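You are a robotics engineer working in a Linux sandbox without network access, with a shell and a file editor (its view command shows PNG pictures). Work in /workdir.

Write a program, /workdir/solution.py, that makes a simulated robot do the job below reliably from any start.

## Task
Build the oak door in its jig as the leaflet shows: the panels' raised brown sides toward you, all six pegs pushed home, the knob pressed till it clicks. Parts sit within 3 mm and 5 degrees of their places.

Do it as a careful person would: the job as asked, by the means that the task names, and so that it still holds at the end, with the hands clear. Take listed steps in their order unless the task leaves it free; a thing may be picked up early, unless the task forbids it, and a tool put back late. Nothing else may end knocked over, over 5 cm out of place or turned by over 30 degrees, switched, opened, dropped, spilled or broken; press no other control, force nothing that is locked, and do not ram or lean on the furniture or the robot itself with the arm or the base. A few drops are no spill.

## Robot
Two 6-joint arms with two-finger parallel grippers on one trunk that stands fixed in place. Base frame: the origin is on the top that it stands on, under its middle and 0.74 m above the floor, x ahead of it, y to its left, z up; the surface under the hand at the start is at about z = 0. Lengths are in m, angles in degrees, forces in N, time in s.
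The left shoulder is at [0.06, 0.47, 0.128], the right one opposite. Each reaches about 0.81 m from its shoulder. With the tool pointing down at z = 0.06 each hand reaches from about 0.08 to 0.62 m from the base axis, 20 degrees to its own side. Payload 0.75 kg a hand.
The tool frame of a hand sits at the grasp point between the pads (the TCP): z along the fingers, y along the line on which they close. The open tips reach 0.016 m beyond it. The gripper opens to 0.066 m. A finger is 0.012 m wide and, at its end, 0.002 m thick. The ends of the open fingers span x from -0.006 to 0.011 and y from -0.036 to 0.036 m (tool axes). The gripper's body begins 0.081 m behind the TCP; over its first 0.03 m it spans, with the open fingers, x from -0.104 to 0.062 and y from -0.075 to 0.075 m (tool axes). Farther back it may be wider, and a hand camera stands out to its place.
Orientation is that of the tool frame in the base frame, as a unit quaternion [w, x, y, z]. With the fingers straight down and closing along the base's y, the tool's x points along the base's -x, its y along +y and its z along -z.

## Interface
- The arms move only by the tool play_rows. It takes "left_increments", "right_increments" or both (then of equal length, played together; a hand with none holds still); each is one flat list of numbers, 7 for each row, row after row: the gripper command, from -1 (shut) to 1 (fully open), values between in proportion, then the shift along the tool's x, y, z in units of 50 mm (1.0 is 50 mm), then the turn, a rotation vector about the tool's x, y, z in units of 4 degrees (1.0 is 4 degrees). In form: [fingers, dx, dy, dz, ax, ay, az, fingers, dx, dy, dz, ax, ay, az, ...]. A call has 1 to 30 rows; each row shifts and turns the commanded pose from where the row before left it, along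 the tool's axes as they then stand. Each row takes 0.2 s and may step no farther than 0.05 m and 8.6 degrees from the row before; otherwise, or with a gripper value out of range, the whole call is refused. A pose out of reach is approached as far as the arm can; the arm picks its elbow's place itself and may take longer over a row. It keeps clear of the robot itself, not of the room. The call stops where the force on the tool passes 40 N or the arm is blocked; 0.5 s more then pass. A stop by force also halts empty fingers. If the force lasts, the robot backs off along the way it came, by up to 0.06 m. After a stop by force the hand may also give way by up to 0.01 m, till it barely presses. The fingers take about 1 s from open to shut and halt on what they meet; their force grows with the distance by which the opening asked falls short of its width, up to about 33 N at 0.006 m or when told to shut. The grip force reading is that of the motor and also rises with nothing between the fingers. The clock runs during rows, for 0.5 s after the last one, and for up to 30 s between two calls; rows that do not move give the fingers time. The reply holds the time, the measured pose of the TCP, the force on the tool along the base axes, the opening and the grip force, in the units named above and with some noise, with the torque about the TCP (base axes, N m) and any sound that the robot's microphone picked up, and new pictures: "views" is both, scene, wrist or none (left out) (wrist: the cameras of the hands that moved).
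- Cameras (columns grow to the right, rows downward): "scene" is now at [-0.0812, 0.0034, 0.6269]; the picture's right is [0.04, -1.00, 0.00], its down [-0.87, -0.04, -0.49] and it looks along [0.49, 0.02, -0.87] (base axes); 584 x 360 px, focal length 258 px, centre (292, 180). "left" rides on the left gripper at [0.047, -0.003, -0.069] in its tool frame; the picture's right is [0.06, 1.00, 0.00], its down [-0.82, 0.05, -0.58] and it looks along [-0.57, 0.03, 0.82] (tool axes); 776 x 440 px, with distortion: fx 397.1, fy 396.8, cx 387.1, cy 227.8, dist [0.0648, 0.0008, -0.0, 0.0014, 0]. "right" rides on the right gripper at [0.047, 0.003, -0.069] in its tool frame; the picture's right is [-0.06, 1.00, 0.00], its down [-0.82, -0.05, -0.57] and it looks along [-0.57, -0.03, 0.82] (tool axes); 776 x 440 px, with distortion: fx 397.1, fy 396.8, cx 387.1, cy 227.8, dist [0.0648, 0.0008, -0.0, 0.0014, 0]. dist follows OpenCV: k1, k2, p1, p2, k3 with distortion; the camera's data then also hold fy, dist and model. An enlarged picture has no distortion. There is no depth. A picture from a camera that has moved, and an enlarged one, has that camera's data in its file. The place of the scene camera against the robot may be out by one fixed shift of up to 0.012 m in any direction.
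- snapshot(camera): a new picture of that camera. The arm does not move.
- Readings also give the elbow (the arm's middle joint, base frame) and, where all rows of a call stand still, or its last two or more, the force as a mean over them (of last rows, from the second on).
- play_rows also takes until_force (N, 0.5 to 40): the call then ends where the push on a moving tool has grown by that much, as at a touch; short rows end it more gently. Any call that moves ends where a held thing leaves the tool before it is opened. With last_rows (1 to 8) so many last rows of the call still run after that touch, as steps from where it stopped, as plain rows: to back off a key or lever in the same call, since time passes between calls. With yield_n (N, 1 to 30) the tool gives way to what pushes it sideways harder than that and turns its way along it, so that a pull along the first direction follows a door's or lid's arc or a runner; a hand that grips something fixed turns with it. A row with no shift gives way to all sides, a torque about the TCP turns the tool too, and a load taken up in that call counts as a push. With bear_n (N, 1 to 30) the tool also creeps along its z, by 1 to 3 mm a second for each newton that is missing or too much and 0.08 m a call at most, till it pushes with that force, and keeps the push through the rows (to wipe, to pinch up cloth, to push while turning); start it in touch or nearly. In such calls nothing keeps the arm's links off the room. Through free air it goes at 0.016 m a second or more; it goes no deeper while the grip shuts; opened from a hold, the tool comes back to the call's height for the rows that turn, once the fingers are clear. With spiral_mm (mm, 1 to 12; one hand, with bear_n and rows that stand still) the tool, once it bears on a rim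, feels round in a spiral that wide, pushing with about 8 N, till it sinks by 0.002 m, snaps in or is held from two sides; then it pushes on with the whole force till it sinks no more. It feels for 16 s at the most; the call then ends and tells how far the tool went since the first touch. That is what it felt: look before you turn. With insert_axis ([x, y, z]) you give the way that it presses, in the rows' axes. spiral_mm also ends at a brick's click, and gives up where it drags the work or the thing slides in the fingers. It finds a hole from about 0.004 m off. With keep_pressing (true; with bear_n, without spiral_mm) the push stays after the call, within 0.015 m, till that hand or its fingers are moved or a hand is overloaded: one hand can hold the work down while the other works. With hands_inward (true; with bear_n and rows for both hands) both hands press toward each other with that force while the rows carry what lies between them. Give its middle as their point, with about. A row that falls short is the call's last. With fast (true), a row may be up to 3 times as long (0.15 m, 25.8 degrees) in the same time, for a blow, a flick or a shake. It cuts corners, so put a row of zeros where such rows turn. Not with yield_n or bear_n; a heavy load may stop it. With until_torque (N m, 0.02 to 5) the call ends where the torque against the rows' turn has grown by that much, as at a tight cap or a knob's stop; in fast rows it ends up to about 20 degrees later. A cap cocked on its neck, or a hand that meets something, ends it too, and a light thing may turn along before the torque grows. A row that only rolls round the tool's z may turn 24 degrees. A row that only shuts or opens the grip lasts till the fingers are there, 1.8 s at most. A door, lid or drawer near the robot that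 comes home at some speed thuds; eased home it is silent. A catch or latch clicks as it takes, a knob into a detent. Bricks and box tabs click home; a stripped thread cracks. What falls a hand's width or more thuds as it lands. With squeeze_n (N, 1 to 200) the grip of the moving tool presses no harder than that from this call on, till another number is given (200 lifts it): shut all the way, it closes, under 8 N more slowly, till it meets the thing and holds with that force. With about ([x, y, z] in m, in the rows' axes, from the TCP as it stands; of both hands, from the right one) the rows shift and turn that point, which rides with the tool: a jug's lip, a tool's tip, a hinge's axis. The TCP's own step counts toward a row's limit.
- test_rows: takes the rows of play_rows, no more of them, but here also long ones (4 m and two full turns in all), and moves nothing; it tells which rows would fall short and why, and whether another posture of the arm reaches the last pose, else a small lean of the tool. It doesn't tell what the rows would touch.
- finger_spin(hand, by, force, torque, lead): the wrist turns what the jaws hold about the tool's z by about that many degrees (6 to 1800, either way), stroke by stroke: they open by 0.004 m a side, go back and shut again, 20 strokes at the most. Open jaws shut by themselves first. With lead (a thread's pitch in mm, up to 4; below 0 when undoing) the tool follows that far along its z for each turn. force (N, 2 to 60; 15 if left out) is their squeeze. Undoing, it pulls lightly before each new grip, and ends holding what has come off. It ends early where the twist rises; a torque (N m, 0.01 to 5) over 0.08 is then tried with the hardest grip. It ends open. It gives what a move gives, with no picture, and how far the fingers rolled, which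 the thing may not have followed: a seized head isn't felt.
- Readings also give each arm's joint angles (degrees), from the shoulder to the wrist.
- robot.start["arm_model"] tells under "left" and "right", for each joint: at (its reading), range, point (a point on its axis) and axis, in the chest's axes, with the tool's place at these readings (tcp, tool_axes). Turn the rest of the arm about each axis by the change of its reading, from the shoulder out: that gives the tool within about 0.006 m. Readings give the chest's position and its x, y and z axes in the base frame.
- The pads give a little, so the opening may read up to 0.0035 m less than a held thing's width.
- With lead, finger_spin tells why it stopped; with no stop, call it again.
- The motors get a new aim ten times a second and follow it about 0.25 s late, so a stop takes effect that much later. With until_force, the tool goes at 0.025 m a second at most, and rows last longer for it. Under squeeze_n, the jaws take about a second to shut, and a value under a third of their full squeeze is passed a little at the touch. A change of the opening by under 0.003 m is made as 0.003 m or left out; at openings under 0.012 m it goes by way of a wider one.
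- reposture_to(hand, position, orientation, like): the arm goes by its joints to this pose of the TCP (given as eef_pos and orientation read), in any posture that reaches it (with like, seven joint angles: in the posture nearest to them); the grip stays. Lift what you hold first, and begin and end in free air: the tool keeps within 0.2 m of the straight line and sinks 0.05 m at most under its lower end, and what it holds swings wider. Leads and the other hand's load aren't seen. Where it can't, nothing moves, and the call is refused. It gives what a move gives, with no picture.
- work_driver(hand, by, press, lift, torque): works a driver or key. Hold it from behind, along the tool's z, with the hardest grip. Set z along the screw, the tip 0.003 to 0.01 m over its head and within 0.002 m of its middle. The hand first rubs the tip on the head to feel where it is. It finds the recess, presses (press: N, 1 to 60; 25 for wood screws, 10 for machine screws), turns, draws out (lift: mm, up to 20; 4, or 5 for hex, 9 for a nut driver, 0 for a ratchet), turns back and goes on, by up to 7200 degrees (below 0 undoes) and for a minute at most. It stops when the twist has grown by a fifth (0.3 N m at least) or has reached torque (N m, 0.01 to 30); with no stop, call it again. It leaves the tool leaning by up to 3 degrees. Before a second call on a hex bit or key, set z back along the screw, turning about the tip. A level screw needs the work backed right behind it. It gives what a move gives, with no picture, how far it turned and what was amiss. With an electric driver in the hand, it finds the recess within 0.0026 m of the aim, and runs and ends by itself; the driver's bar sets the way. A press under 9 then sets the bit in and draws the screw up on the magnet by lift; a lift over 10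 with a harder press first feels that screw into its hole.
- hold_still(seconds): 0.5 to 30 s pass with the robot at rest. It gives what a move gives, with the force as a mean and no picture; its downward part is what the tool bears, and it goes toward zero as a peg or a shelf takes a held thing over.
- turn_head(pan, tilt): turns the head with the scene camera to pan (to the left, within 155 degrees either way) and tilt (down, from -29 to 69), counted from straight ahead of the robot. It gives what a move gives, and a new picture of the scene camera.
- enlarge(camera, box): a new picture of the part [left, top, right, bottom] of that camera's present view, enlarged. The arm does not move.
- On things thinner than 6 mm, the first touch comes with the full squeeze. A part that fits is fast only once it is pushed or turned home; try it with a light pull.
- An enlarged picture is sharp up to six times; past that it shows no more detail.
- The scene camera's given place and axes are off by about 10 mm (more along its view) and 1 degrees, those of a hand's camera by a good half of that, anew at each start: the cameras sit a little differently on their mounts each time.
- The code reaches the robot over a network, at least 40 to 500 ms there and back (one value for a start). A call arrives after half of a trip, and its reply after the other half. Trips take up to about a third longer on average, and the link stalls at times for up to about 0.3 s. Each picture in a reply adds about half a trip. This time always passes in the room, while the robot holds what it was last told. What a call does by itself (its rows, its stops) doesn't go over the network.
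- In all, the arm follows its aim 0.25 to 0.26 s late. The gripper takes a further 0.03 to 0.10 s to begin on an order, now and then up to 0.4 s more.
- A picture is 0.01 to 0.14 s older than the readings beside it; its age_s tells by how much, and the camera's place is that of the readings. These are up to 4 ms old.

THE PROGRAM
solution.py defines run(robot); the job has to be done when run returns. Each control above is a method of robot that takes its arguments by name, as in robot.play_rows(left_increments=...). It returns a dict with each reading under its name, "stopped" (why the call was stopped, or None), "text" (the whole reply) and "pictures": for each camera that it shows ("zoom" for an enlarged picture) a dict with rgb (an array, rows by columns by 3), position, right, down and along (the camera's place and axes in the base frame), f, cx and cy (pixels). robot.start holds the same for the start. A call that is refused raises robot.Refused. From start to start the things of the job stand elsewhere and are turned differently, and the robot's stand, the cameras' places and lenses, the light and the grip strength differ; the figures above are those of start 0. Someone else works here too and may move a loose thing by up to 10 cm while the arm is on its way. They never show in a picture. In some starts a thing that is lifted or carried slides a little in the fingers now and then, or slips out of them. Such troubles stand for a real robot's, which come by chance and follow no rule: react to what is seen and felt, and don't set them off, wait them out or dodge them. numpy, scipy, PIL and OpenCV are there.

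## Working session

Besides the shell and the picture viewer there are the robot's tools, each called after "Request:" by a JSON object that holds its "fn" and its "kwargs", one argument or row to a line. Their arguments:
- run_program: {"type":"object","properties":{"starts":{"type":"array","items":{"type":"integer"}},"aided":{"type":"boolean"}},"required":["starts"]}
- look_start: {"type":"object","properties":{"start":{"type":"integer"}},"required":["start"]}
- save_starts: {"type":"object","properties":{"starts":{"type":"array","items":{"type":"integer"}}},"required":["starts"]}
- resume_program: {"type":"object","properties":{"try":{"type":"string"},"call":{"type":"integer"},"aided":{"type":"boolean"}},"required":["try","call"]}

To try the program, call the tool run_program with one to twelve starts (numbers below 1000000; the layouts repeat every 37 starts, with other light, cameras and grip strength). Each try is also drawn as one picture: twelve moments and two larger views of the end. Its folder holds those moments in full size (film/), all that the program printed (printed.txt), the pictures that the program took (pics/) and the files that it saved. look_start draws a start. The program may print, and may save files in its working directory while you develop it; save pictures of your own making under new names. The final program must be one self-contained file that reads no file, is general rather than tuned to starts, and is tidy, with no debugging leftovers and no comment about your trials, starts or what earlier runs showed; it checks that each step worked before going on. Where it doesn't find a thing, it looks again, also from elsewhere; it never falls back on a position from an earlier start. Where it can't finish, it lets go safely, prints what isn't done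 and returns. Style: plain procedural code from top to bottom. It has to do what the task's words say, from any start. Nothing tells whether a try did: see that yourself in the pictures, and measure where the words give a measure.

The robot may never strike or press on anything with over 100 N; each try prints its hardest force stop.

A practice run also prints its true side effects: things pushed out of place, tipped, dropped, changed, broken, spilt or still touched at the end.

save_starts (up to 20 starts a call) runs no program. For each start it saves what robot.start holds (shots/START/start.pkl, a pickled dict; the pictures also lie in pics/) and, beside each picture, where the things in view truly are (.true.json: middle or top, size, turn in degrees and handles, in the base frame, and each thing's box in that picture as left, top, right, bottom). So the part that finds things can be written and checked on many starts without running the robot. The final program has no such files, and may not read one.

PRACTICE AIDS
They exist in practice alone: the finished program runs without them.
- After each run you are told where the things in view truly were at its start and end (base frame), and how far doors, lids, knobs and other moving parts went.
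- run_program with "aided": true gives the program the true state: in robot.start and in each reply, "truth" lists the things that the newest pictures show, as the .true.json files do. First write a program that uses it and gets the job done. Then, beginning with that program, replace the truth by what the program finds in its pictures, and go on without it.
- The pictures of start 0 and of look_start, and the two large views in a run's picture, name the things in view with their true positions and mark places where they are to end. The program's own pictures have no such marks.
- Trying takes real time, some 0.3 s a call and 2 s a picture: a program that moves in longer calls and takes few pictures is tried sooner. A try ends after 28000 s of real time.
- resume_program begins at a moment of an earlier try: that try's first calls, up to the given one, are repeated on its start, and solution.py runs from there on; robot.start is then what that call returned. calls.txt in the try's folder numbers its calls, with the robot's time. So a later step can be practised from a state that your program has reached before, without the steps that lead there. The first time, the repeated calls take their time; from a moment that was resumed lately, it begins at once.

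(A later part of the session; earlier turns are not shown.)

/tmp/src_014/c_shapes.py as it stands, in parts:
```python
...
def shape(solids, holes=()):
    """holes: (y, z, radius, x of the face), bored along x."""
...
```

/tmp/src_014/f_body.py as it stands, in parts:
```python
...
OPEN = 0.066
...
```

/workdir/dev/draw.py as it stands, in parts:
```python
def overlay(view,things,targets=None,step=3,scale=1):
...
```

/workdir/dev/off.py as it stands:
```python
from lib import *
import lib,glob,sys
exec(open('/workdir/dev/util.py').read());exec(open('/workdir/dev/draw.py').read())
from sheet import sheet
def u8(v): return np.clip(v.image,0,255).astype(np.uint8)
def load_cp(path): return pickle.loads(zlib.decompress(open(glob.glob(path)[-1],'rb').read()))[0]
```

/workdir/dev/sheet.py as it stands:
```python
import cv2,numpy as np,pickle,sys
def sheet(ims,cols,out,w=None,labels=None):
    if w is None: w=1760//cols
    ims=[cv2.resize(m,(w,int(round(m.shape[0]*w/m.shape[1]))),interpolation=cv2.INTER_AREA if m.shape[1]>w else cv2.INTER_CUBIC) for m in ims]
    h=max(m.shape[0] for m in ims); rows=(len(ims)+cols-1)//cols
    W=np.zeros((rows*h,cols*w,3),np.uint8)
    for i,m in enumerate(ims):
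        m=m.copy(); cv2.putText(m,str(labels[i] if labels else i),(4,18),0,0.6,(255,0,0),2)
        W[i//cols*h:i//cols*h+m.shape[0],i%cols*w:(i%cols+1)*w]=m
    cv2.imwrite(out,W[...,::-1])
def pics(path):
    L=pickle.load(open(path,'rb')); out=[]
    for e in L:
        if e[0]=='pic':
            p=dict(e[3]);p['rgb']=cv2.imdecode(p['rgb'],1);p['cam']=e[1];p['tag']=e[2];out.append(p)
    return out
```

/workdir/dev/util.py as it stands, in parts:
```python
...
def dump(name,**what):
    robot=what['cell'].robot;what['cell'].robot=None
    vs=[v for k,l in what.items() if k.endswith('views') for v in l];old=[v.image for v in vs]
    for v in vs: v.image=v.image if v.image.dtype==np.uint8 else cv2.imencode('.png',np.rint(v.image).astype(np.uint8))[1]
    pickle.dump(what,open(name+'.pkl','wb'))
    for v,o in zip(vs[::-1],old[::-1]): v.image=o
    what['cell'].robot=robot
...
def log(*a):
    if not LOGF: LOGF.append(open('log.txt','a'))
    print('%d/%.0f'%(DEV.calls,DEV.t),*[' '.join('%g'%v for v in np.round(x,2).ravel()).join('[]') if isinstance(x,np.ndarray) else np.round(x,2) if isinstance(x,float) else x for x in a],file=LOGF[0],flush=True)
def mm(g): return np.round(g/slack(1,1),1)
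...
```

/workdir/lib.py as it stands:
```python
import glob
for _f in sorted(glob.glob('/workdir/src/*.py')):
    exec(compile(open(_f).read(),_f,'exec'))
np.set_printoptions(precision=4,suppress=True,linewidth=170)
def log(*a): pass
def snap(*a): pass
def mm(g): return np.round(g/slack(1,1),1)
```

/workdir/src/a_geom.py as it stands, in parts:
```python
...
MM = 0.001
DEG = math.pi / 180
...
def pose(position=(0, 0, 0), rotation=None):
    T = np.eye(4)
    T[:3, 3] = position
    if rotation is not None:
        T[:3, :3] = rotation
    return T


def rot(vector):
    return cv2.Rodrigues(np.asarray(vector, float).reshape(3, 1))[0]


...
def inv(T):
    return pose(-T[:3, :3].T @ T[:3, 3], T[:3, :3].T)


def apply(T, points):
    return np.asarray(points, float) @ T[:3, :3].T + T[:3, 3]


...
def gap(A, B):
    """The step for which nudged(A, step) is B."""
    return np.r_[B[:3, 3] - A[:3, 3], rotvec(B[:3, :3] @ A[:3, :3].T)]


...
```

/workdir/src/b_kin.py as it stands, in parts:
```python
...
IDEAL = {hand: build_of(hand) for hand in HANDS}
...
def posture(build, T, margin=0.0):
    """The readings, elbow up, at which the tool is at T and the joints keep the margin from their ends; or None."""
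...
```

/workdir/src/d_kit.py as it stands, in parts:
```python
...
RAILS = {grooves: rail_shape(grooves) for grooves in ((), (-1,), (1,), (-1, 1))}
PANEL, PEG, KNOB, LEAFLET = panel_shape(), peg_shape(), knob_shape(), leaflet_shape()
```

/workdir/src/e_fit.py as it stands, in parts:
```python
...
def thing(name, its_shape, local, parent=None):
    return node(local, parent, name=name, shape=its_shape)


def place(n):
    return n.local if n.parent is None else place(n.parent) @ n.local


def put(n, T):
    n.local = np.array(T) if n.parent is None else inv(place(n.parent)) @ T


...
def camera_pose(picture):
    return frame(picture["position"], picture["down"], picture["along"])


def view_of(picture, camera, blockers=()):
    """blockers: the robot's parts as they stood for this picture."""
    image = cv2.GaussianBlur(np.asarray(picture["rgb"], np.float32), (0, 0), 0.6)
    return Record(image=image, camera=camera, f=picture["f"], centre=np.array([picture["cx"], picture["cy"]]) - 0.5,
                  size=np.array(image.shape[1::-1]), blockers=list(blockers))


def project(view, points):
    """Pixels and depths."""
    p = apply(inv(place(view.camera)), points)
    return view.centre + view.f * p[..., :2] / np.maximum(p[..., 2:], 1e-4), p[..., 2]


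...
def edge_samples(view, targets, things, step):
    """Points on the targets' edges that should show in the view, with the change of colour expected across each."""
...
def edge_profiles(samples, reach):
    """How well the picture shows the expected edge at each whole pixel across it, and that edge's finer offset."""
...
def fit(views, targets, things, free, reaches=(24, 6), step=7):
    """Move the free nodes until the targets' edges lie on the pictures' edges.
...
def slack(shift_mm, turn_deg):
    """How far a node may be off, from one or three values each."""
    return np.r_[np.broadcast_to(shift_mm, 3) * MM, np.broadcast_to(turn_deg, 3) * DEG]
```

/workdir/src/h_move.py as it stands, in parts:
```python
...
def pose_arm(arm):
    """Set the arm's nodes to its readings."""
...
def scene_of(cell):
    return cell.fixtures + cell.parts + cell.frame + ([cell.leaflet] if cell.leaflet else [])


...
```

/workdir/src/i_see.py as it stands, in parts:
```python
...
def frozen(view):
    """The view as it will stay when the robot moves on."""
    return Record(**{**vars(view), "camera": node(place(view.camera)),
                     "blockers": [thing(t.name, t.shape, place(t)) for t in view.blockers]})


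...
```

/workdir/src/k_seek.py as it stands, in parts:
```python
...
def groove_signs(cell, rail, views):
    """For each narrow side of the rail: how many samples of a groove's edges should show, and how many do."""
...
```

```bash
cd /workdir && cat src/e_fit.py | sed -n 60,244p
```

```text
    for index, t in enumerate(things):
        T = place(t)
        o, d = (origin - T[:3, 3]) @ T[:3, :3], rays @ T[:3, :3]
        with np.errstate(divide="ignore", invalid="ignore"):
            a, b = (t.shape.low - o) / d, (t.shape.high - o) / d
            near = np.flatnonzero(np.maximum(np.minimum(a, b).max(1), 0) <= np.minimum(np.maximum(a, b).min(1), reach))
        if not len(near):
            continue
        d = d[near]
        for s in t.shape.solids:
            facing, room = d @ s.normals.T, s.offsets - s.normals @ o
            ranges = room / np.where(np.abs(facing) < 1e-12, 1e-12, facing)
            entering = np.where(facing <= -1e-12, ranges, -np.inf)
            enter, leave = entering.max(1), np.where(facing > -1e-12, ranges, np.inf).min(1)
            hit = (enter < leave) & (enter > 0.012) & (enter < reach[near])
            if hit.any():
                k = near[hit]
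                reach[k], material[k], owner[k] = enter[hit], s.material, index
                normal[k] = s.normals[entering[hit].argmax(1)] @ T[:3, :3].T
    return reach, material, normal, owner


def opponent(log_rgb):
    """Brightness and two colour differences, the latter weighed up since shadows leave them alone."""
    r, g, b = np.moveaxis(log_rgb, -1, 0)
    return np.stack([(r + g + b) / 3, 2.0 * (r - g), 1.5 * (g - b)], axis=-1)


def expected_colour(material, normal):
    return opponent(COLOUR[material] + np.log(0.68 + 0.32 * normal[:, 2:] * np.where(normal[:, 2:] > 0, 1, 0.5)))


def edge_samples(view, targets, things, step):
    """Points on the targets' edges that should show in the view, with the change of colour expected across each."""
    eye = place(view.camera)[:3, 3]
    found = []
    for t in targets:
        T, s = place(t), t.shape
        own_eye = (eye - T[:3, 3]) @ T[:3, :3]
        sight = own_eye - s.points
        first, second = (sight * s.first).sum(1) > 0, (sight * s.second).sum(1) > 0
        smooth = (s.first * s.second).sum(1) > 0.87
        keep = np.where(s.is_hole, (unit(sight) * s.first).sum(1) > 0.3, np.where(smooth, first != second, first | second))
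        k = np.flatnonzero(keep)
        points = apply(T, s.points[k])
        pixels, depth = project(view, points)
        along = (project(view, points + s.tangents[k] @ T[:3, :3].T * 1e-4)[0] - pixels) / 1e-4
        keep = in_picture(view, pixels, depth, 4) & (np.linalg.norm(along, axis=1) * s.spacing[k] >= step)
        k, points, pixels, along = k[keep], points[keep], pixels[keep], unit(along[keep])
        across = np.column_stack([-along[:, 1], along[:, 0]])
        inward = ((project(view, points + s.second[k] @ T[:3, :3].T * 1e-4)[0] - pixels) * across).sum(1) > 0
        found.append((np.full(len(k), next(i for i, u in enumerate(things) if u is t)), k, points, pixels, across,
                      np.where(s.is_hole[k], np.where(inward, 1, -1), 0),
                      s.is_hole[k] & ((unit(sight[k]) * s.second[k]).sum(1) > 0.25)))
    owner, index, points, pixels, across, hole, lip = (np.concatenate(column) for column in zip(*found))
    rays = rays_through(view, np.vstack([pixels, pixels - 1.3 * across, pixels + 1.3 * across]))
    reach, material, normal, met = (a.reshape((3, len(points)) + a.shape[1:])
                                    for a in cast(eye, rays, things + view.blockers))
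    material[1][hole < 0] = material[2][hole > 0] = HOLE
    change = expected_colour(material[2], normal[2]) - expected_colour(material[1], normal[1])
    crease = np.where(np.isin(material[1], (WALNUT, BRASS)), 0.45, 0.87)
    differs = (material[1] != material[2]) | ((normal[1] * normal[2]).sum(1) < crease)
    stepped = np.abs(((rays.reshape(3, -1, 3)[2] * reach[2][:, None] - rays.reshape(3, -1, 3)[1] * reach[1][:, None])
                      * normal[1]).sum(1)) > 3 * MM
    own = (met[1] == owner) | (met[2] == owner)
    behind_robot = ((material[1] == BLACK) & (met[1] != owner) & (reach[1] < reach[0] - 3 * MM)) | \
                   ((material[2] == BLACK) & (met[2] != owner) & (reach[2] < reach[0] - 3 * MM))
    keep = (reach[0] > np.linalg.norm(points - eye, axis=1) - 0.4 * MM) & (differs | stepped) & own & ~behind_robot
    return Record(view=view, owner=owner[keep], index=index[keep], points=points[keep], pixels=pixels[keep],
                  across=across[keep], change=change[keep], faint=(~differs | lip | (norm_rows(change) < 0.1))[keep])


def norm_rows(a):
    return np.linalg.norm(a, axis=-1)


def edge_profiles(samples, reach):
    """How well the picture shows the expected edge at each whole pixel across it, and that edge's finer offset."""
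    steps = np.arange(-reach - 3, reach + 4)
    along = samples.across[:, ::-1] * (1, -1)
    line = samples.pixels[:, None] + steps[None, :, None] * samples.across[:, None]
    colours = sum(cv2.remap(samples.view.image, (line + k * along[:, None]).astype(np.float32), None, cv2.INTER_LINEAR,
                            borderMode=cv2.BORDER_REPLICATE) for k in (-1.5, 0, 1.5)) / 3
    features = opponent(np.log(colours + 14))
    change = (features[:, 4:] + features[:, 3:-1] - features[:, 1:-3] - features[:, :-4]) / 2
    size = norm_rows(change)
    likeness = (change * unit(samples.change)[:, None]).sum(2) / (size + 1e-6)
    likeness = np.where(samples.faint[:, None], 0.6 * np.abs(change[..., 0]) / (size + 1e-6), np.clip(1.5 * likeness, 0, 1))
    slope = norm_rows(colours[:, 3:-1] - colours[:, 1:-3])
    before, here, after = slope[:, :-2], slope[:, 1:-1], slope[:, 2:]
    peak = (here >= before) & (here > after)
    score = peak * (likeness * np.clip((size - 0.035) / (size + 0.07) * 1.3, 0, 1))[:, 1:-1]
    return score, steps[3:-3] + np.where(peak, 0.5 * (after - before) / np.maximum(2 * here - before - after, 1e-6), 0)


def edge_rates(samples, things, free):
    """Pixels that each sample moves across its edge for each unit of each free node's six own-axis motions."""
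    C = place(samples.view.camera)
    p = apply(inv(C), samples.points)
    pull = np.column_stack([samples.across, -(samples.across * p[:, :2]).sum(1) / p[:, 2]]) * (samples.view.f / p[:, 2:])
    pull = pull @ C[:3, :3].T
    rates = np.zeros((len(p), 6 * len(free)))
    for i, (n, _) in enumerate(free):
        sign = np.array([rides_on(t, n) for t in things], float)[samples.owner] - rides_on(samples.view.camera, n)
        T = place(n)
        own = pull @ T[:3, :3] * sign[:, None]
        rates[:, 6 * i:6 * i + 6] = np.hstack([own, np.cross(apply(inv(T), samples.points), own)])
    return rates


def best_guess(score, rates, prior, reach):
    """The motion (in spreads of the prior) that lays most samples on edges, by an annealed random search."""
    random = np.random.default_rng(0)
    leverage = ((rates @ np.linalg.inv(np.eye(len(prior)) + rates.T @ rates / 4)) * rates).sum(1)
    chance = np.minimum(leverage, 12 * leverage.mean()) + 0.25 * leverage.mean()
    pick = random.choice(len(score), 450, p=chance / chance.sum())
    gain = min(1.0, len(score) / 60)
    score, rates = score[pick], rates[pick].astype(np.float32)
    base = (np.arange(len(score)) * score.shape[1])[None]
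    guesses = np.vstack([np.zeros(len(prior)), random.normal(size=(1400, len(prior))) * 1.2 - prior])
    for blur, kept in ((reach / 5, 150), (reach / 8, 80), (reach / 13, 40), (1.6, 15), (1.2, 1)):
        blur = max(blur, 1.2)
        offsets = np.arange(score.shape[1])
        kernel = np.exp(-0.5 * ((offsets[:, None] - offsets) / blur) ** 2).astype(np.float32)
        soft = (score.astype(np.float32) ** 3 @ kernel ** 3) ** (1 / 3)
        soft = soft - soft.mean(1, keepdims=True)
        soft[:, [0, -1]] = 0
        at = np.clip(np.rint(guesses.astype(np.float32) @ rates.T).astype(np.int32) + reach, 0, 2 * reach)
        merit = gain * soft.ravel()[base + at].mean(1) - 0.004 * ((guesses + prior) ** 2).sum(1)
        guesses = guesses[np.argsort(-merit)[:kept]]
        if kept > 1:
            shake = np.linalg.cholesky(np.linalg.inv(4 * np.eye(len(prior)) + rates.T @ rates / len(rates) / (0.5 * blur) ** 2))
            children = np.repeat(guesses, 900 // kept, 0)
            guesses = np.vstack([guesses, children + random.normal(size=children.shape) @ shake.T])
    return guesses[0]


def settle_on_edges(score, offset, rates, prior, guess):
    """Robust least squares from the guess on. Gives the motion, its covariance and each sample's support."""
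    for width in (2.0, 1.5, 1.1, 0.9, 0.8, 0.8):
        miss = offset - (rates @ guess)[:, None]
        pull = score * np.exp(-0.5 * (miss / width) ** 2)
        best = pull.argmax(1)
        rows = np.arange(len(best))
        weight = pull[rows, best]
        information = np.eye(len(prior)) + rates.T @ (rates * weight[:, None]) / 4
        guess = np.linalg.solve(information, rates.T @ (weight * offset[rows, best]) / 4 - prior)
    support = (score * (np.abs(offset - (rates @ guess)[:, None]) < 1.5)).max(1) > 0.25
    return guess, np.linalg.inv(information), support


def fit(views, targets, things, free, reaches=(24, 6), step=7):
    """Move the free nodes until the targets' edges lie on the pictures' edges.

    free: pairs of a node and how far it may be off (three shifts and three turns in its own axes).
    Gives the number of samples, the share that found an edge (overall, and of those that tell of the motion which is
    least borne out) and the free nodes' uncertainty."""
    spreads = np.concatenate([np.maximum(s, 1e-7) for _, s in free])
    moved = np.zeros(len(spreads))
    result = Record(total=0, overall=0.0, weakest=0.0, covariance=np.diag(spreads ** 2))
    for reach in reaches:
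        batches = [b for b in (edge_samples(v, targets, things, step) for v in views) if len(b.owner)]
        if not batches:
            return result
        score, offset = (np.vstack(a) for a in zip(*[edge_profiles(b, reach) for b in batches]))
        rates = np.vstack([edge_rates(b, things, free) for b in batches]) * spreads
        moving = np.abs(rates).sum(1) > 1e-3
        guess = np.zeros(len(spreads))
        if reach > 6 and moving.any():
            guess = best_guess(score[moving], rates[moving], moved, reach)
        guess, covariance, support = settle_on_edges(score, offset, rates, moved, guess)
        moved = moved + guess
        for (n, _), motion in zip(free, (guess * spreads).reshape(-1, 6)):
            n.local = n.local @ pose(motion[:3], rot(motion[3:]))
    result.overall, result.total = float(support.mean()), len(support)
    offered, found = (30 * np.eye(len(spreads)) + r.T @ r for r in (rates, rates[support]))
    result.weakest = float(np.linalg.eigvals(np.linalg.solve(offered, found)).real.min())
    result.covariance = covariance * np.outer(spreads, spreads)
    return result


def slack(shift_mm, turn_deg):
    """How far a node may be off, from one or three values each."""
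    return np.r_[np.broadcast_to(shift_mm, 3) * MM, np.broadcast_to(turn_deg, 3) * DEG]
```

```bash
cd /workdir && ./py 60 - <<'EOF'
import cv2,numpy as np
a=[cv2.resize(cv2.imread(f),(776,440)) for f in ('runs/029_start33/pics/075_zoom.png','runs/029_start33/pics/081_zoom.png','runs/029_start35/snap0138.jpg','runs/029_start35/snap0139.jpg')]
cv2.imwrite('v/a.png',np.vstack([np.hstack(a[:2]),np.hstack(a[2:])]))
EOF
```

```text
[ WARN:0@0.033] global loadsave.cpp:275 findDecoder imread_('runs/029_start33/pics/081_zoom.png'): can't open/read file: check file path/integrity
Traceback (most recent call last):
  File "<stdin>", line 2, in <module>
cv2.error: OpenCV(4.12.0) /io/opencv/modules/imgproc/src/resize.cpp:4208: error: (-215:Assertion failed) !ssize.empty() in function 'resize'
```

View /workdir/v/a.png

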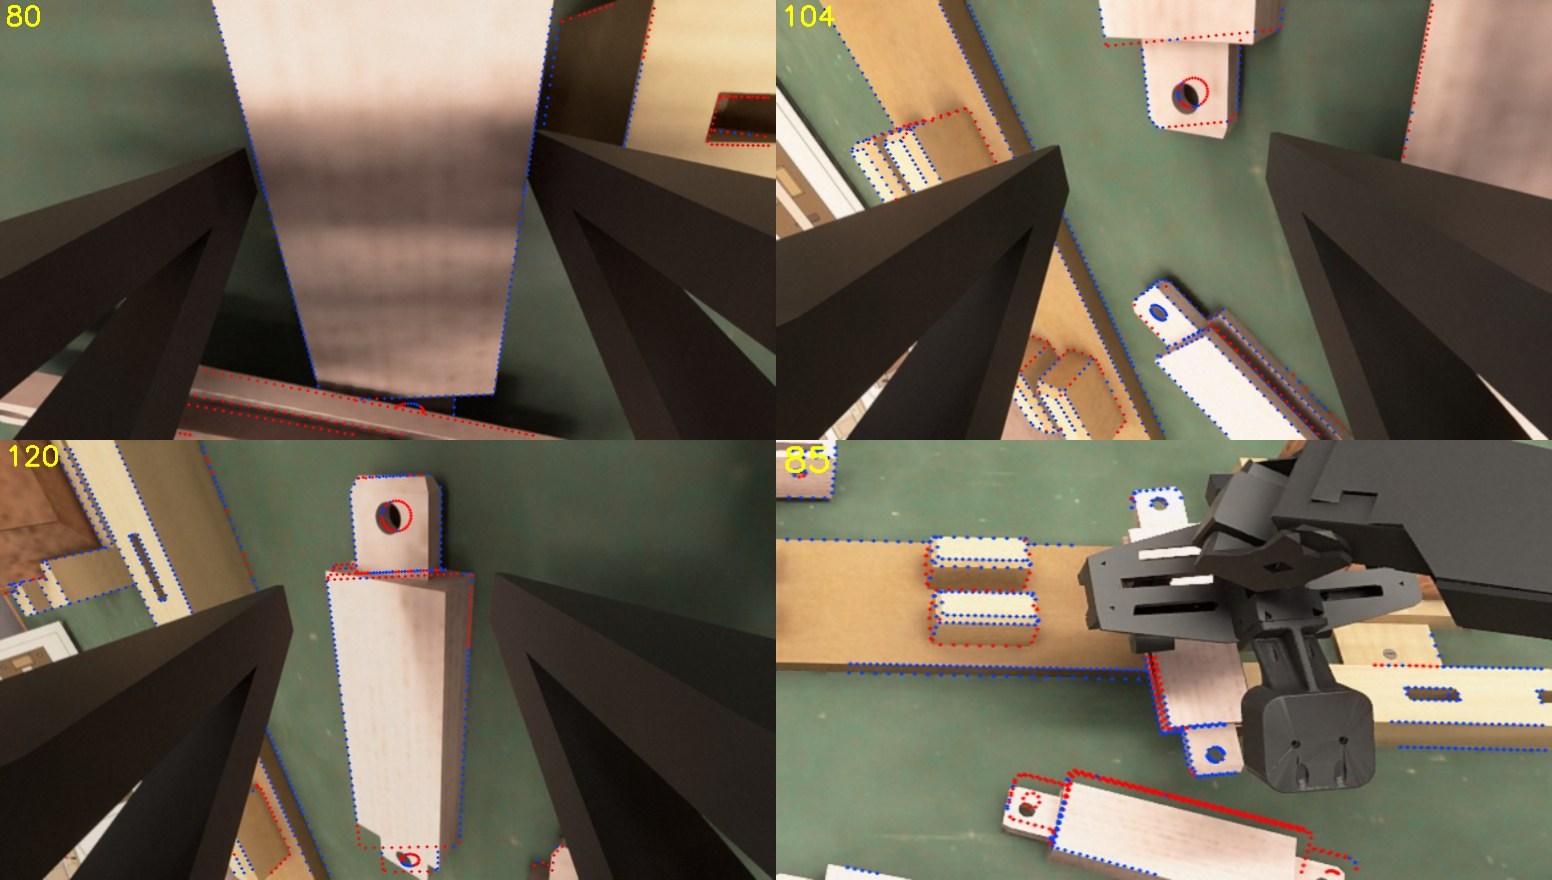

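```bash
cd /workdir && ls runs/029_start33/pics/*.png | sed -n 20,30p | tr '\n' ' '; ./py 60 - <<'EOF'
import cv2,numpy as np
a=[cv2.resize(cv2.imread(f),(776,440)) for f in ('runs/029_start33/pics/075_zoom.png','runs/029_start33/pics/080_zoom.png','runs/029_start35/snap0138.jpg','runs/029_start35/snap0139.jpg')]
cv2.imwrite('v/a.png',np.vstack([np.hstack(a[:2]),np.hstack(a[2:])]))
EOF
```

```text
runs/029_start33/pics/069_zoom.png runs/029_start33/pics/075_zoom.png runs/029_start33/pics/080_zoom.png runs/029_start33/pics/084_zoom.png runs/029_start33/pics/095_zoom.png runs/029_start33/pics/096_zoom.png runs/029_start33/pics/1000_zoom.png runs/029_start33/pics/1001_zoom.png runs/029_start33/pics/1002_zoom.png runs/029_start33/pics/1003_zoom.png runs/029_start33/pics/1004_zoom.png 
```

View /workdir/v/a.png

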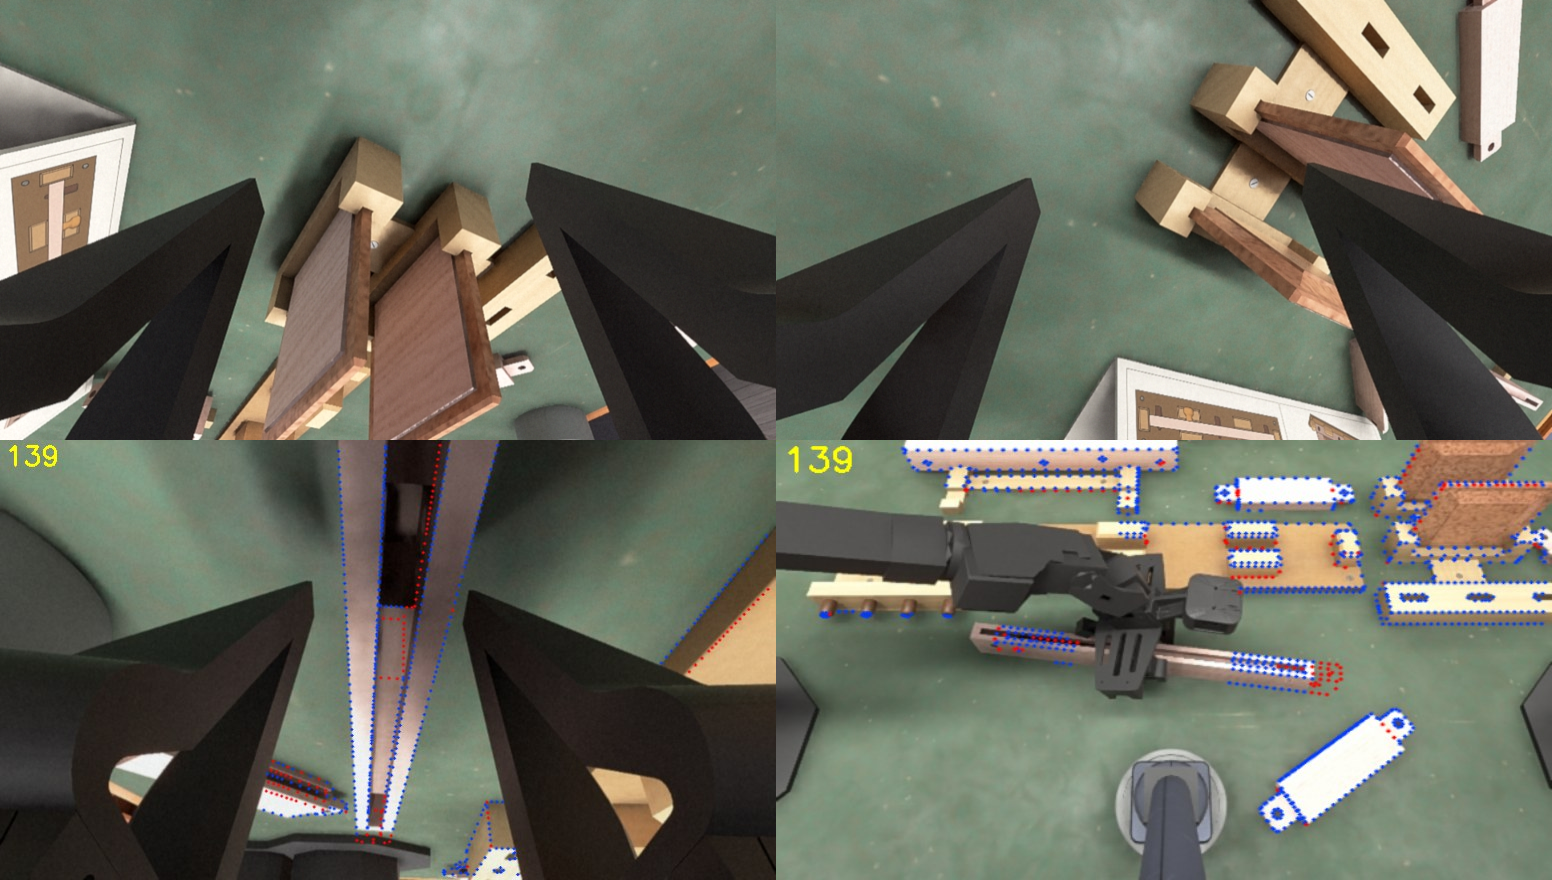

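```bash
cd /workdir && ./py 60 - <<'EOF'
import glob,re,numpy as np
for name in ('plain stile','knob stile','panel','rail'):
    rows=[]
    for f in glob.glob('runs/02[789]_start*/log.txt'):
        if '029_start35' in f: continue
        for l in open(f):
            m=re.search(r'fit %s(?: \d)? ([\d.]+) ([\d.]+) (\d+)'%name,l)
            if m: rows.append([float(x) for x in m.groups()])
    r=np.array(rows);print(name,len(r),'overall',np.percentile(r[:,0],[1,5,25,50]),'weakest',np.percentile(r[:,1],[1,5,10,25,50]))
EOF
grep -h "seek plain" runs/02[3-9]_start*/log.txt | cut -c1-120 | awk '{print}' | tail -30; sed -n 60,100p runs/029_start33/calls.txt | cut -c1-90 | grep -n enlarge
```

```text
plain stile 556 overall [0.16 0.76 0.86 0.93] weakest [0.04  0.24  0.385 0.58  0.72 ]
knob stile 937 overall [0.1536 0.29   0.71   0.81  ] weakest [0.02 0.11 0.17 0.41 0.66]
panel 1004 overall [0.5603 0.61   0.71   0.77  ] weakest [0.1403 0.243  0.35   0.45   0.545 ]
rail 1535 overall [0.5434 0.717  0.86   0.92  ] weakest [0.1434 0.3    0.51   0.685  0.78  ]
45/131 seek plain stile [440 360 12] [326 356 22] (np.float64(0.98), 0.81, 479, True)
45/124 seek plain stile [393.31 169.5 30.5] [394 172 29] (np.float64(-1.7), 0.07, 1023, True)
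45/124 seek plain stile [480 -160 12] [523 -88 6] (np.float64(-0.08), 0.13, 750, True)
45/124 seek plain stile [528 -288 12] [485 -202 151] (np.float64(-0.12), 0.07, 174, True)
45/124 seek plain stile [360 -240 12] [343 -118 132] (np.float64(-0.09), 0.13, 379, True)
45/124 seek plain stile [136 168 12] [148 104 23] (np.float32(1.1), 0.86, 851, True)
41/119 seek plain stile [445.48 311.97 30.5] [451 312 30] (np.float64(-1.5), 0.09, 835, True)
41/119 seek plain stile [232 -152 12] [60 -136 166] (np.float32(-0.21), 0.06, 170, True)
41/119 seek plain stile [128 -272 12] [170 -442 228] (np.float64(-0.01), 0.16, 170, True)
41/119 seek plain stile [176 160 12] [104 152 204] (np.float64(0.51), 0.4, 520, True)
41/119 seek plain stile [120 -72 12] [65 -119 190] (np.float64(-0.17), 0.11, 322, True)
41/119 seek plain stile [176 280 12] [181 284 23] (np.float32(1.19), 0.91, 769, True)
71/153 seek plain stile [393.08 169.55 30.5] [397 169 35] (np.float64(-1.76), 0.05, 864, True)
71/153 seek plain stile [432 -176 12] [456 -140 9] (np.float64(-0.01), 0.19, 491, True)
71/153 seek plain stile [520 -320 12] [400 -216 7] (np.float64(-0.12), 0.15, 700, True)
71/153 seek plain stile [136 160 12] [148 104 23] (np.float32(1.13), 0.9, 852, True)
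68/150 seek plain stile [444.73 317.47 30.5] [442 317 27] (np.float64(-1.6), 0.07, 834, True)
68/150 seek plain stile [504 -112 12] [474 -65 264] (np.float64(-0.66), 0.22, 90, False)
68/150 seek plain stile [144 -160 12] [75 -108 170] (np.float64(-0.21), 0.04, 200, True)
68/150 seek plain stile [176 176 12] [171 165 23] (np.float32(1.18), 0.89, 513, True)
70/152 seek plain stile [395.18 172.94 30.5] [396 172 36] (np.float64(-1.65), 0.08, 810, True)
70/152 seek plain stile [120 -112 12] [148 8 22] (np.float32(0.81), 0.33, 795, True)
292/576 seek plain stile [113.49 134.7 37.45] [111 133 35] (np.float64(0.77), 0.26, 271, True)
313/626 seek plain stile [110.98 132.72 35.24] [111 133 35] (np.float64(0.82), 0.3, 271, True)
338/679 seek plain stile [111.25 132.77 34.52] [111 134 34] (np.float64(0.77), 0.25, 271, True)
69/158 seek plain stile [452.57 116.71 30.5] [452 115 32] (np.float64(-1.58), 0.08, 808, True)
69/158 seek plain stile [272 -568 12] [221 -462 125] (np.float64(-0.17), 0.07, 148, True)
69/158 seek plain stile [88 -280 12] [188 -415 174] (np.float64(-0.04), 0.2, 96, True)
69/158 seek plain stile [224 -120 12] [163 -99 129] (np.float64(0.01), 0.12, 178, True)
69/158 seek plain stile [168 352 12] [143 234 23] (np.float32(1.19), 0.92, 734, True)
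4:63 143.8 s enlarge
8:67 148.8 s enlarge
16:75 196.6 s enlarge
17:76 196.9 s enlarge
22:81 207.2 s enlarge
23:82 207.5 s enlarge
32:91 251.9 s enlarge
35:94 256.9 s enlarge
39:98 263.6 s enlarge
```

```bash
cd /workdir && ls runs/029_start33/pics/1[01]?_zoom.png | tr '\n' ' '; ./py 60 - <<'EOF'
import cv2,numpy as np,glob
f=sorted(glob.glob('runs/029_start33/pics/1[01]?_zoom.png'))
a=[cv2.resize(cv2.imread(f),(776,440)) for f in ('runs/029_start33/pics/096_zoom.png',f[1])]
cv2.imwrite('v/a.png',np.hstack(a))
EOF
```

```text
runs/029_start33/pics/102_zoom.png runs/029_start33/pics/103_zoom.png runs/029_start33/pics/114_zoom.png runs/029_start33/pics/118_zoom.png 
```

View /workdir/v/a.png

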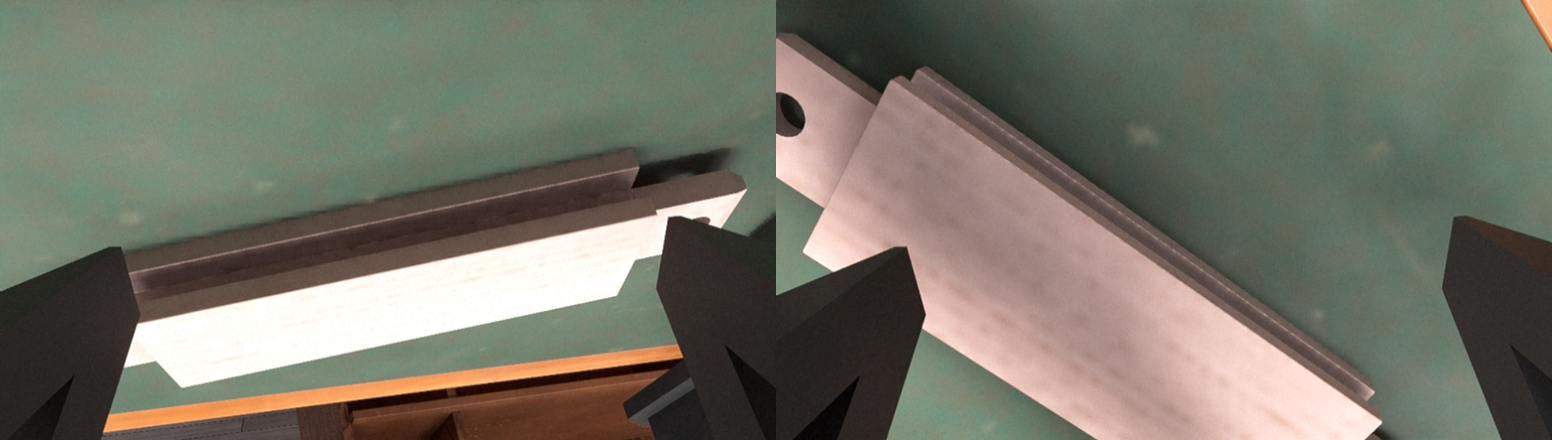

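```bash
cd /workdir && cat runs/029_start33/pics/103_zoom.json | tr -d ' \n' | cut -c1-500; echo; sed -n 1,58p src/e_fit.py | grep -n -A16 "def view_of"; cat dev/draw.py | head -20; grep -n "def camera_pose" -A5 src/*.py
```

```text
{"position":[-0.0129,-0.2746,0.1668],"right":[-0.7817,0.6211,-0.056],"down":[0.5271,0.7061,0.4729],"along":[0.3333,0.3401,-0.8793],"f":805.8,"cx":394.6,"cy":346.6,"age_s":0.099}

35:def view_of(picture, camera, blockers=()):
36-    """blockers: the robot's parts as they stood for this picture."""
37-    image = cv2.GaussianBlur(np.asarray(picture["rgb"], np.float32), (0, 0), 0.6)
38-    return Record(image=image, camera=camera, f=picture["f"], centre=np.array([picture["cx"], picture["cy"]]) - 0.5,
39-                  size=np.array(image.shape[1::-1]), blockers=list(blockers))
40-
41-
42-def project(view, points):
43-    """Pixels and depths."""
44-    p = apply(inv(place(view.camera)), points)
45-    return view.centre + view.f * p[..., :2] / np.maximum(p[..., 2:], 1e-4), p[..., 2]
46-
47-
48-def in_picture(view, pixels, depth, margin=2):
49-    return (depth > 0.015) & np.all((pixels >= margin) & (pixels <= view.size - 1 - margin), axis=-1)
50-
51-
def overlay(view,things,targets=None,step=3,scale=1):
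    im=np.clip(view.image,0,255).astype(np.uint8)
    if scale!=1: im=cv2.resize(im,None,fx=scale,fy=scale,interpolation=cv2.INTER_CUBIC)
    s=edge_samples(view,targets or things,things,step)
    if len(s.owner):
        sc,off=edge_profiles(s,4); ok=(sc*(np.abs(off)<1.5)).max(1)>0.25
        for p,o in zip(s.pixels,ok):
            cv2.circle(im,tuple(int(round(v*16)) for v in (p+.5)*scale-.5),14,(0,60,255) if o else (255,0,0),-1,cv2.LINE_AA,4)
    return im
src/e_fit.py:31:def camera_pose(picture):
src/e_fit.py-32-    return frame(picture["position"], picture["down"], picture["along"])
src/e_fit.py-33-
src/e_fit.py-34-
src/e_fit.py-35-def view_of(picture, camera, blockers=()):
src/e_fit.py-36-    """blockers: the robot's parts as they stood for this picture."""
```

```bash
cd /workdir && cat > dev/groovetest.py <<'EOF'
# rebuilds the groove close-ups of earlier runs
from off import *
import json,os
lib.log=lambda *a:None
def cases():
    for d in sorted(glob.glob('/workdir/runs/02[789]_start*')):
        cps=glob.glob(d+'/cp_start*')
        if not cps: continue
        cell=load_cp(cps[0]);n=int(cps[0].split('_')[-1][:-4]);cell.leaflet.shape=LEAFLET
        if d.endswith('029_start33'): cell.rails[0].grooves=(-1,);cell.rails[2].grooves=(-1,1)
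        fs=sorted((int(os.path.basename(f).split('_')[0]),f) for f in glob.glob(d+'/pics/*_zoom.json'))
        for (k,f),(k0,f0) in zip(fs[1:],fs):
            p=json.load(open(f))
            if k>n+24 or k0!=k-1 or not 740<p['f']<860 or json.load(open(f0))['position']!=p['position'] or p['position'][2]>0.55: continue
            p['rgb']=cv2.imread(f[:-4]+'png')[...,::-1];C=camera_pose({k:np.array(v) for k,v in p.items()});best=None
            for h,arm in cell.arms.items():
                if abs(2*json.load(open(d+'/pics/'+[x for x in os.listdir(d+'/pics') if x.endswith('zoom.json') and int(x.split('_')[0])==k0][0]))['f']-p['f'])>9: continue
                q=posture(IDEAL[h],C@inv(arm.given_mount),-1.0)
                if q is None: continue
                arm.q=q;arm.opening=OPEN;pose_arm(arm);v=frozen(view_of(p,arm.camera,arm.parts))
                for r in cell.rails:
                    if r.grooves:
                        r.shape=RAILS[r.grooves];keep=v.camera.local
                        res=fit([v],[r],scene_of(cell),[(v.camera,slack(5,1))],(60,20,8,4));v.camera.local=keep
                        if res.total>60 and (best is None or res.overall>best[0]): best=res.overall,v,r
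            if best: yield d[14:],k,cell,best[1],best[2],best[0]
if __name__=='__main__':
    out=[]
    for name,k,cell,v,r,o in cases():
        v.image=cv2.imencode('.png',np.rint(v.image).astype(np.uint8))[1];out.append((name,k,pickle.dumps((cell,v,r))));print(name,k,r.name,r.grooves,round(o,2),end=' | ',flush=True)
    pickle.dump(out,open('/tmp/grooves.pkl','wb'));print(len(out))
EOF
./py 560 dev/groovetest.py | cut -c1-3000
```

```text
027_start1 63 rail 2 (-1,) 0.74 | 027_start1 74 rail 1 (1,) 0.94 | 027_start10 63 rail 3 (-1, 1) 0.7 | 027_start10 68 rail 2 (-1,) 0.82 | 027_start12 69 rail 1 (-1, 1) 0.77 | 027_start13 62 rail 1 (-1, 1) 0.83 | 027_start13 71 rail 2 (-1,) 0.92 | 027_start3 74 rail 3 (-1,) 0.65 | 027_start3 78 rail 1 (-1,) 0.97 | 028_start13 96 rail 1 (1,) 0.93 | 028_start13 103 rail 2 (1,) 0.82 | 028_start15 106 rail 3 (1,) 0.86 | 028_start18 105 rail 3 (-1, 1) 0.84 | 028_start19 96 rail 3 (-1,) 0.7 | 028_start19 108 rail 1 (-1,) 0.93 | 028_start19 115 rail 2 (-1, 1) 0.84 | 028_start21 97 rail 2 (-1,) 0.96 | 028_start25 95 rail 1 (-1, 1) 0.61 | 028_start25 102 rail 2 (1,) 0.82 | 028_start30 95 rail 3 (-1, 1) 0.85 | 028_start30 107 rail 2 (-1,) 0.94 | 029_start23 106 rail 3 (1,) 0.91 | 029_start23 113 rail 2 (1,) 0.94 | 029_start29 164 rail 2 (1,) 0.83 | 029_start33 96 rail 3 (-1, 1) 0.49 | 029_start33 103 rail 3 (-1, 1) 0.54 | 029_start34 94 rail 2 (-1,) 0.78 | 029_start35 97 rail 1 (-1, 1) 0.78 | 029_start35 104 rail 3 (-1,) 0.99 | 029_start35 109 rail 3 (-1,) 0.71 | 029_start35 116 rail 3 (-1,) 0.92 | 029_start36 108 rail 2 (-1,) 0.86 | 029_start36 114 rail 2 (-1,) 0.98 | 029_start5 94 rail 1 (-1,) 0.94 | 029_start5 102 rail 3 (1,) 0.77 | 029_start6 96 rail 1 (1,) 0.94 | 029_start6 114 rail 1 (1,) 0.98 | 029_start6 126 rail 2 (-1, 1) 0.78 | 38
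```

```bash
cd /workdir && cat > /tmp/t3.py <<'EOF'
from off import *
ims=[]
for name,k,b in pickle.load(open('/tmp/grooves.pkl','rb')):
    if name!='029_start33': continue
    cell,v,r=pickle.loads(b);v.image=cv2.imdecode(v.image,1).astype(np.float32);keep=v.camera.local
    print(place(r)[:3,3]/MM,place(r)[2,:3])
    for sp,re in ((slack(1,.2),(14,4)),(slack(5,1),(60,20,8,4))):
        v.camera.local=keep
        res=fit([v],[r],scene_of(cell),[(v.camera,sp)],re);print(round(res.overall,2),mm(gap(keep,v.camera.local)),groove_signs(cell,r,[v]).ravel())
        ims.append(overlay(v,scene_of(cell),[r],5)[...,::-1])
cv2.imwrite('/workdir/v/a.png',np.vstack([np.hstack(ims[:2]),np.hstack(ims[2:])]))
EOF
./py 100 - < /tmp/t3.py
```

```text
[  79.5502 -248.9084    7.7635] [-0.9964  0.0843  0.0096]
0.37 [ 0.6 -0.4  0.6 -0.  -0.   0.1] [  0.   0. 232. 191.]
0.48 [-10.   -4.   10.9   0.6  -4.4  -0.1] [  0.   0. 232. 118.]
[  79.5502 -248.9084    7.7635] [-0.9964  0.0843  0.0096]
0.53 [-0.2 -0.5  0.4 -0.1  0.1 -0.1] [226. 101.   0.   0.]
0.54 [-1.5  1.5 -2.6 -0.4 -0.7 -0.8] [231. 107.   0.   0.]
```

View /workdir/v/a.png

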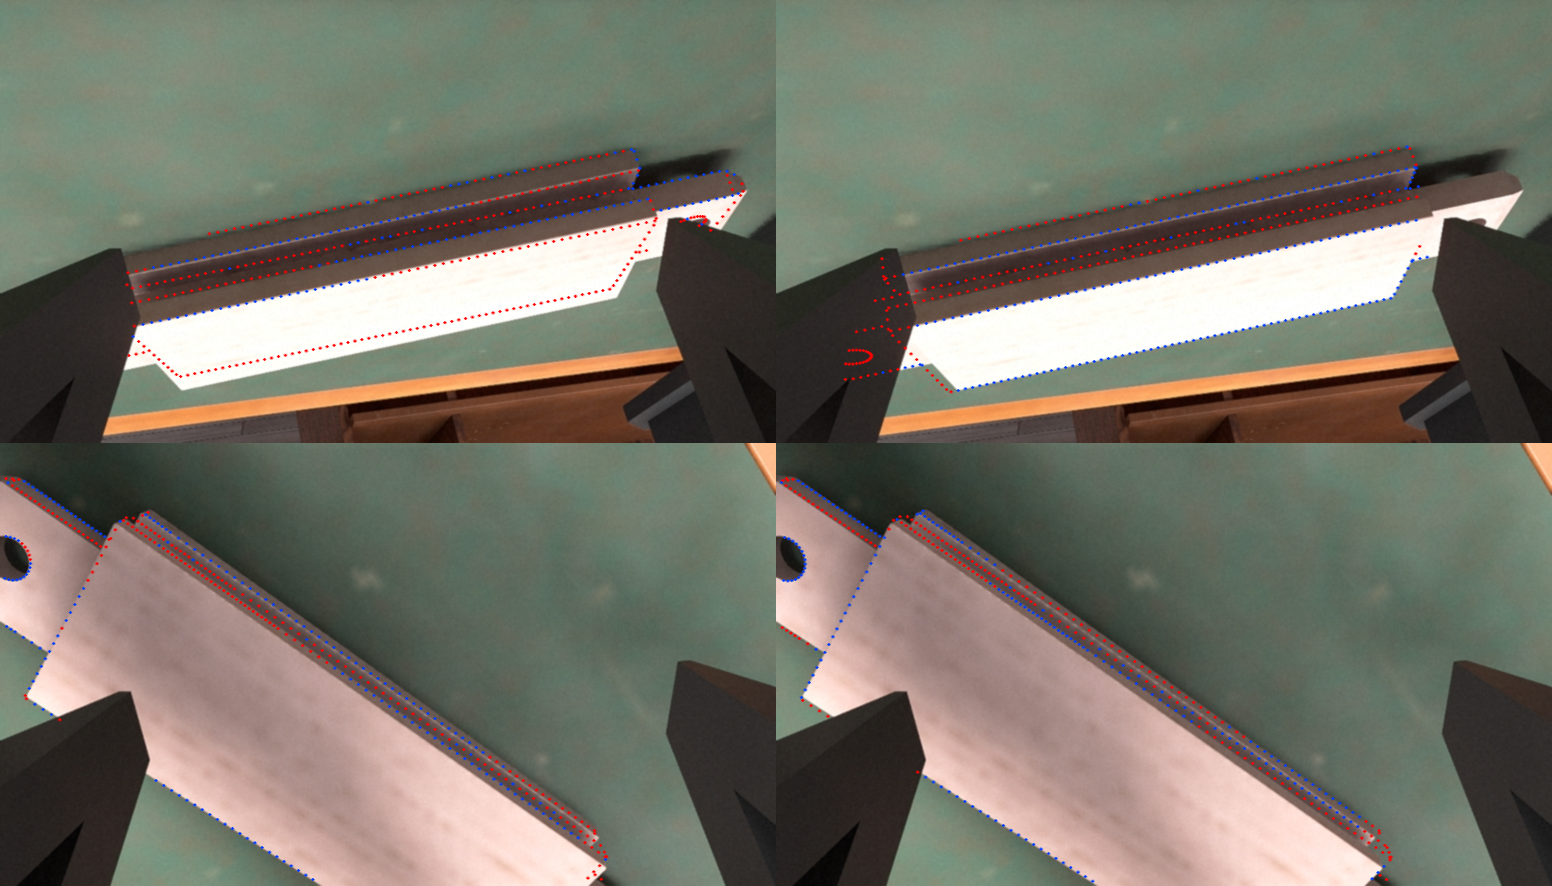

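```bash
cd /workdir && cat > /tmp/t4.py <<'EOF'
from off import *
from multiprocessing import Pool
data=pickle.load(open('/tmp/grooves.pkl','rb'))
def lipstat(cell,rail,view):
    trial = thing(rail.name, RAILS[-1, 1], place(rail))
    things = [t for t in scene_of(cell) if t is not rail] + [trial]
    samples = edge_samples(view, [trial], things, 4)
    own = trial.shape.points[samples.index]
    mirrored = project(view, apply(place(trial), own * (-1, 1, 1)))[0]
    wide = np.abs(((mirrored - samples.pixels) * samples.across).sum(1)) > 4.5
    lips = (np.abs(np.abs(own[:, 0]) - 3.8 * MM) < 1e-5) & (np.abs(own[:, 1]) > 22 * MM) & (np.abs(own[:, 2]) < 58 * MM) & wide
    samples.faint[:] = True
    score, offset = edge_profiles(samples, 4)
    support = (score * (np.abs(offset) < 1.6)).max(1) > 0.15
    out={}
    for side in (-1,1):
        k=lips & (own[:, 1] * side > 0)
        if k.sum()>30:
            up=np.sign(own[:,0]*place(rail)[2,0])>0
            out[side]=(support[k&up].mean(),support[k&~up].mean())
    return out
def job(i):
    name,k,b=data[i]
    cell,v,r=pickle.loads(b);v.image=cv2.imdecode(v.image,1).astype(np.float32);T=place(r);rows=[]
    rnd=np.random.default_rng(i)
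    for trial in range(3):
        put(r,T@pose(rnd.normal(size=3)*MM*(trial>0),rot(rnd.normal(size=3)*(1,1,3.5)*DEG*(trial>0))));r.shape=RAILS[()]
        fit([v],[r],scene_of(cell),[(r,slack(2,(1.5,1.5,5)))],(36,14),7)
        res=fit([v],[r],scene_of(cell),[(r,slack(1,(1,1,3)))],(8,4),6)
        for side,s in lipstat(cell,r,v).items(): rows.append((side in r.grooves,name,k,trial,round(res.overall,2),round(res.weakest,2),*np.round(s,2)))
    return rows
with Pool(2) as p: rows=sum(p.map(job,range(len(data))),[])
for g in (True,False):
    R=[r for r in rows if r[0]==g];a=np.array([r[4:] for r in R]);print(g,len(R),'\n',np.round(np.percentile(a,[0,5,25,50,75,95,100],axis=0).T,2))
    for r in sorted(R,key=lambda r:(r[6]+r[7])*(1 if g else -1))[:9]: print('  ',*r[1:])
EOF
./py 500 - < /tmp/t4.py
```

```text
True 63 
 [[0.8  0.84 0.9  0.92 0.95 0.98 1.  ]
 [0.38 0.51 0.71 0.76 0.82 0.91 1.  ]
 [0.01 0.15 0.97 0.99 1.   1.   1.  ]
 [0.99 1.   1.   1.   1.   1.   1.  ]]
   028_start25 95 2 1.0 1.0 0.01 1.0
   029_start33 96 1 0.89 0.51 0.11 1.0
   029_start33 96 0 0.89 0.51 0.12 1.0
   029_start33 96 2 0.89 0.51 0.12 1.0
   029_start29 164 0 0.94 0.75 0.45 1.0
   029_start29 164 1 0.94 0.75 0.45 1.0
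   029_start29 164 2 0.94 0.75 0.45 1.0
   027_start3 74 0 0.82 0.54 0.49 1.0
   027_start3 74 1 0.81 0.58 0.52 1.0
False 48 
 [[0.81 0.85 0.89 0.94 0.95 0.98 0.99]
 [0.63 0.64 0.72 0.78 0.84 0.93 0.96]
 [0.   0.   0.   0.02 0.03 0.16 0.16]
 [0.   0.   0.03 0.08 0.18 0.68 0.83]]
   028_start19 108 1 0.95 0.87 0.16 0.83
   028_start19 108 0 0.94 0.87 0.16 0.81
   028_start19 108 2 0.94 0.87 0.16 0.79
   029_start35 116 0 0.93 0.78 0.15 0.48
   029_start35 116 1 0.94 0.78 0.15 0.48
   029_start35 116 2 0.93 0.78 0.15 0.48
   028_start21 97 0 0.97 0.85 0.03 0.36
   028_start21 97 1 0.97 0.85 0.03 0.36
   028_start21 97 2 0.97 0.85 0.03 0.36
```

```bash
cd /workdir && sed -i 's/support = (score \* (np.abs(offset) < 1.6)).max(1) > 0.15/support = (score * (np.abs(offset) < 1.6)).max(1)/; s/for trial in range(3)/for trial in range(1)/' /tmp/t4.py && ./py 500 - < /tmp/t4.py
```

```text
True 21 
 [[0.82 0.86 0.91 0.92 0.95 0.98 1.  ]
 [0.38 0.51 0.72 0.77 0.82 0.91 1.  ]
 [0.07 0.16 0.52 0.55 0.57 0.58 0.59]
 [0.4  0.47 0.51 0.54 0.57 0.6  0.6 ]]
   029_start33 96 0 0.89 0.51 0.07 0.56
   029_start29 164 0 0.94 0.75 0.16 0.56
   027_start3 74 0 0.82 0.54 0.26 0.5
   029_start33 103 0 0.98 0.91 0.48 0.47
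   027_start1 63 0 0.91 0.77 0.55 0.4
   029_start6 114 0 0.96 0.76 0.46 0.52
   029_start36 108 0 0.96 0.85 0.52 0.5
   028_start18 105 0 0.97 0.78 0.54 0.51
   027_start10 68 0 0.95 0.84 0.58 0.48
False 16 
 [[0.84 0.86 0.89 0.94 0.95 0.98 0.99]
 [0.63 0.67 0.72 0.78 0.84 0.89 0.96]
 [0.   0.   0.   0.01 0.02 0.07 0.07]
 [0.01 0.01 0.01 0.04 0.07 0.16 0.23]]
   028_start19 108 0 0.94 0.87 0.07 0.23
   029_start35 116 0 0.93 0.78 0.04 0.13
   028_start21 97 0 0.97 0.85 0.03 0.12
   029_start23 106 0 0.89 0.71 0.07 0.04
   029_start35 104 0 0.99 0.96 0.01 0.07
   028_start15 106 0 0.87 0.78 0.0 0.07
   029_start23 113 0 0.94 0.85 0.01 0.06
   028_start13 96 0 0.95 0.8 0.0 0.06
   029_start36 114 0 0.97 0.75 0.0 0.04
```

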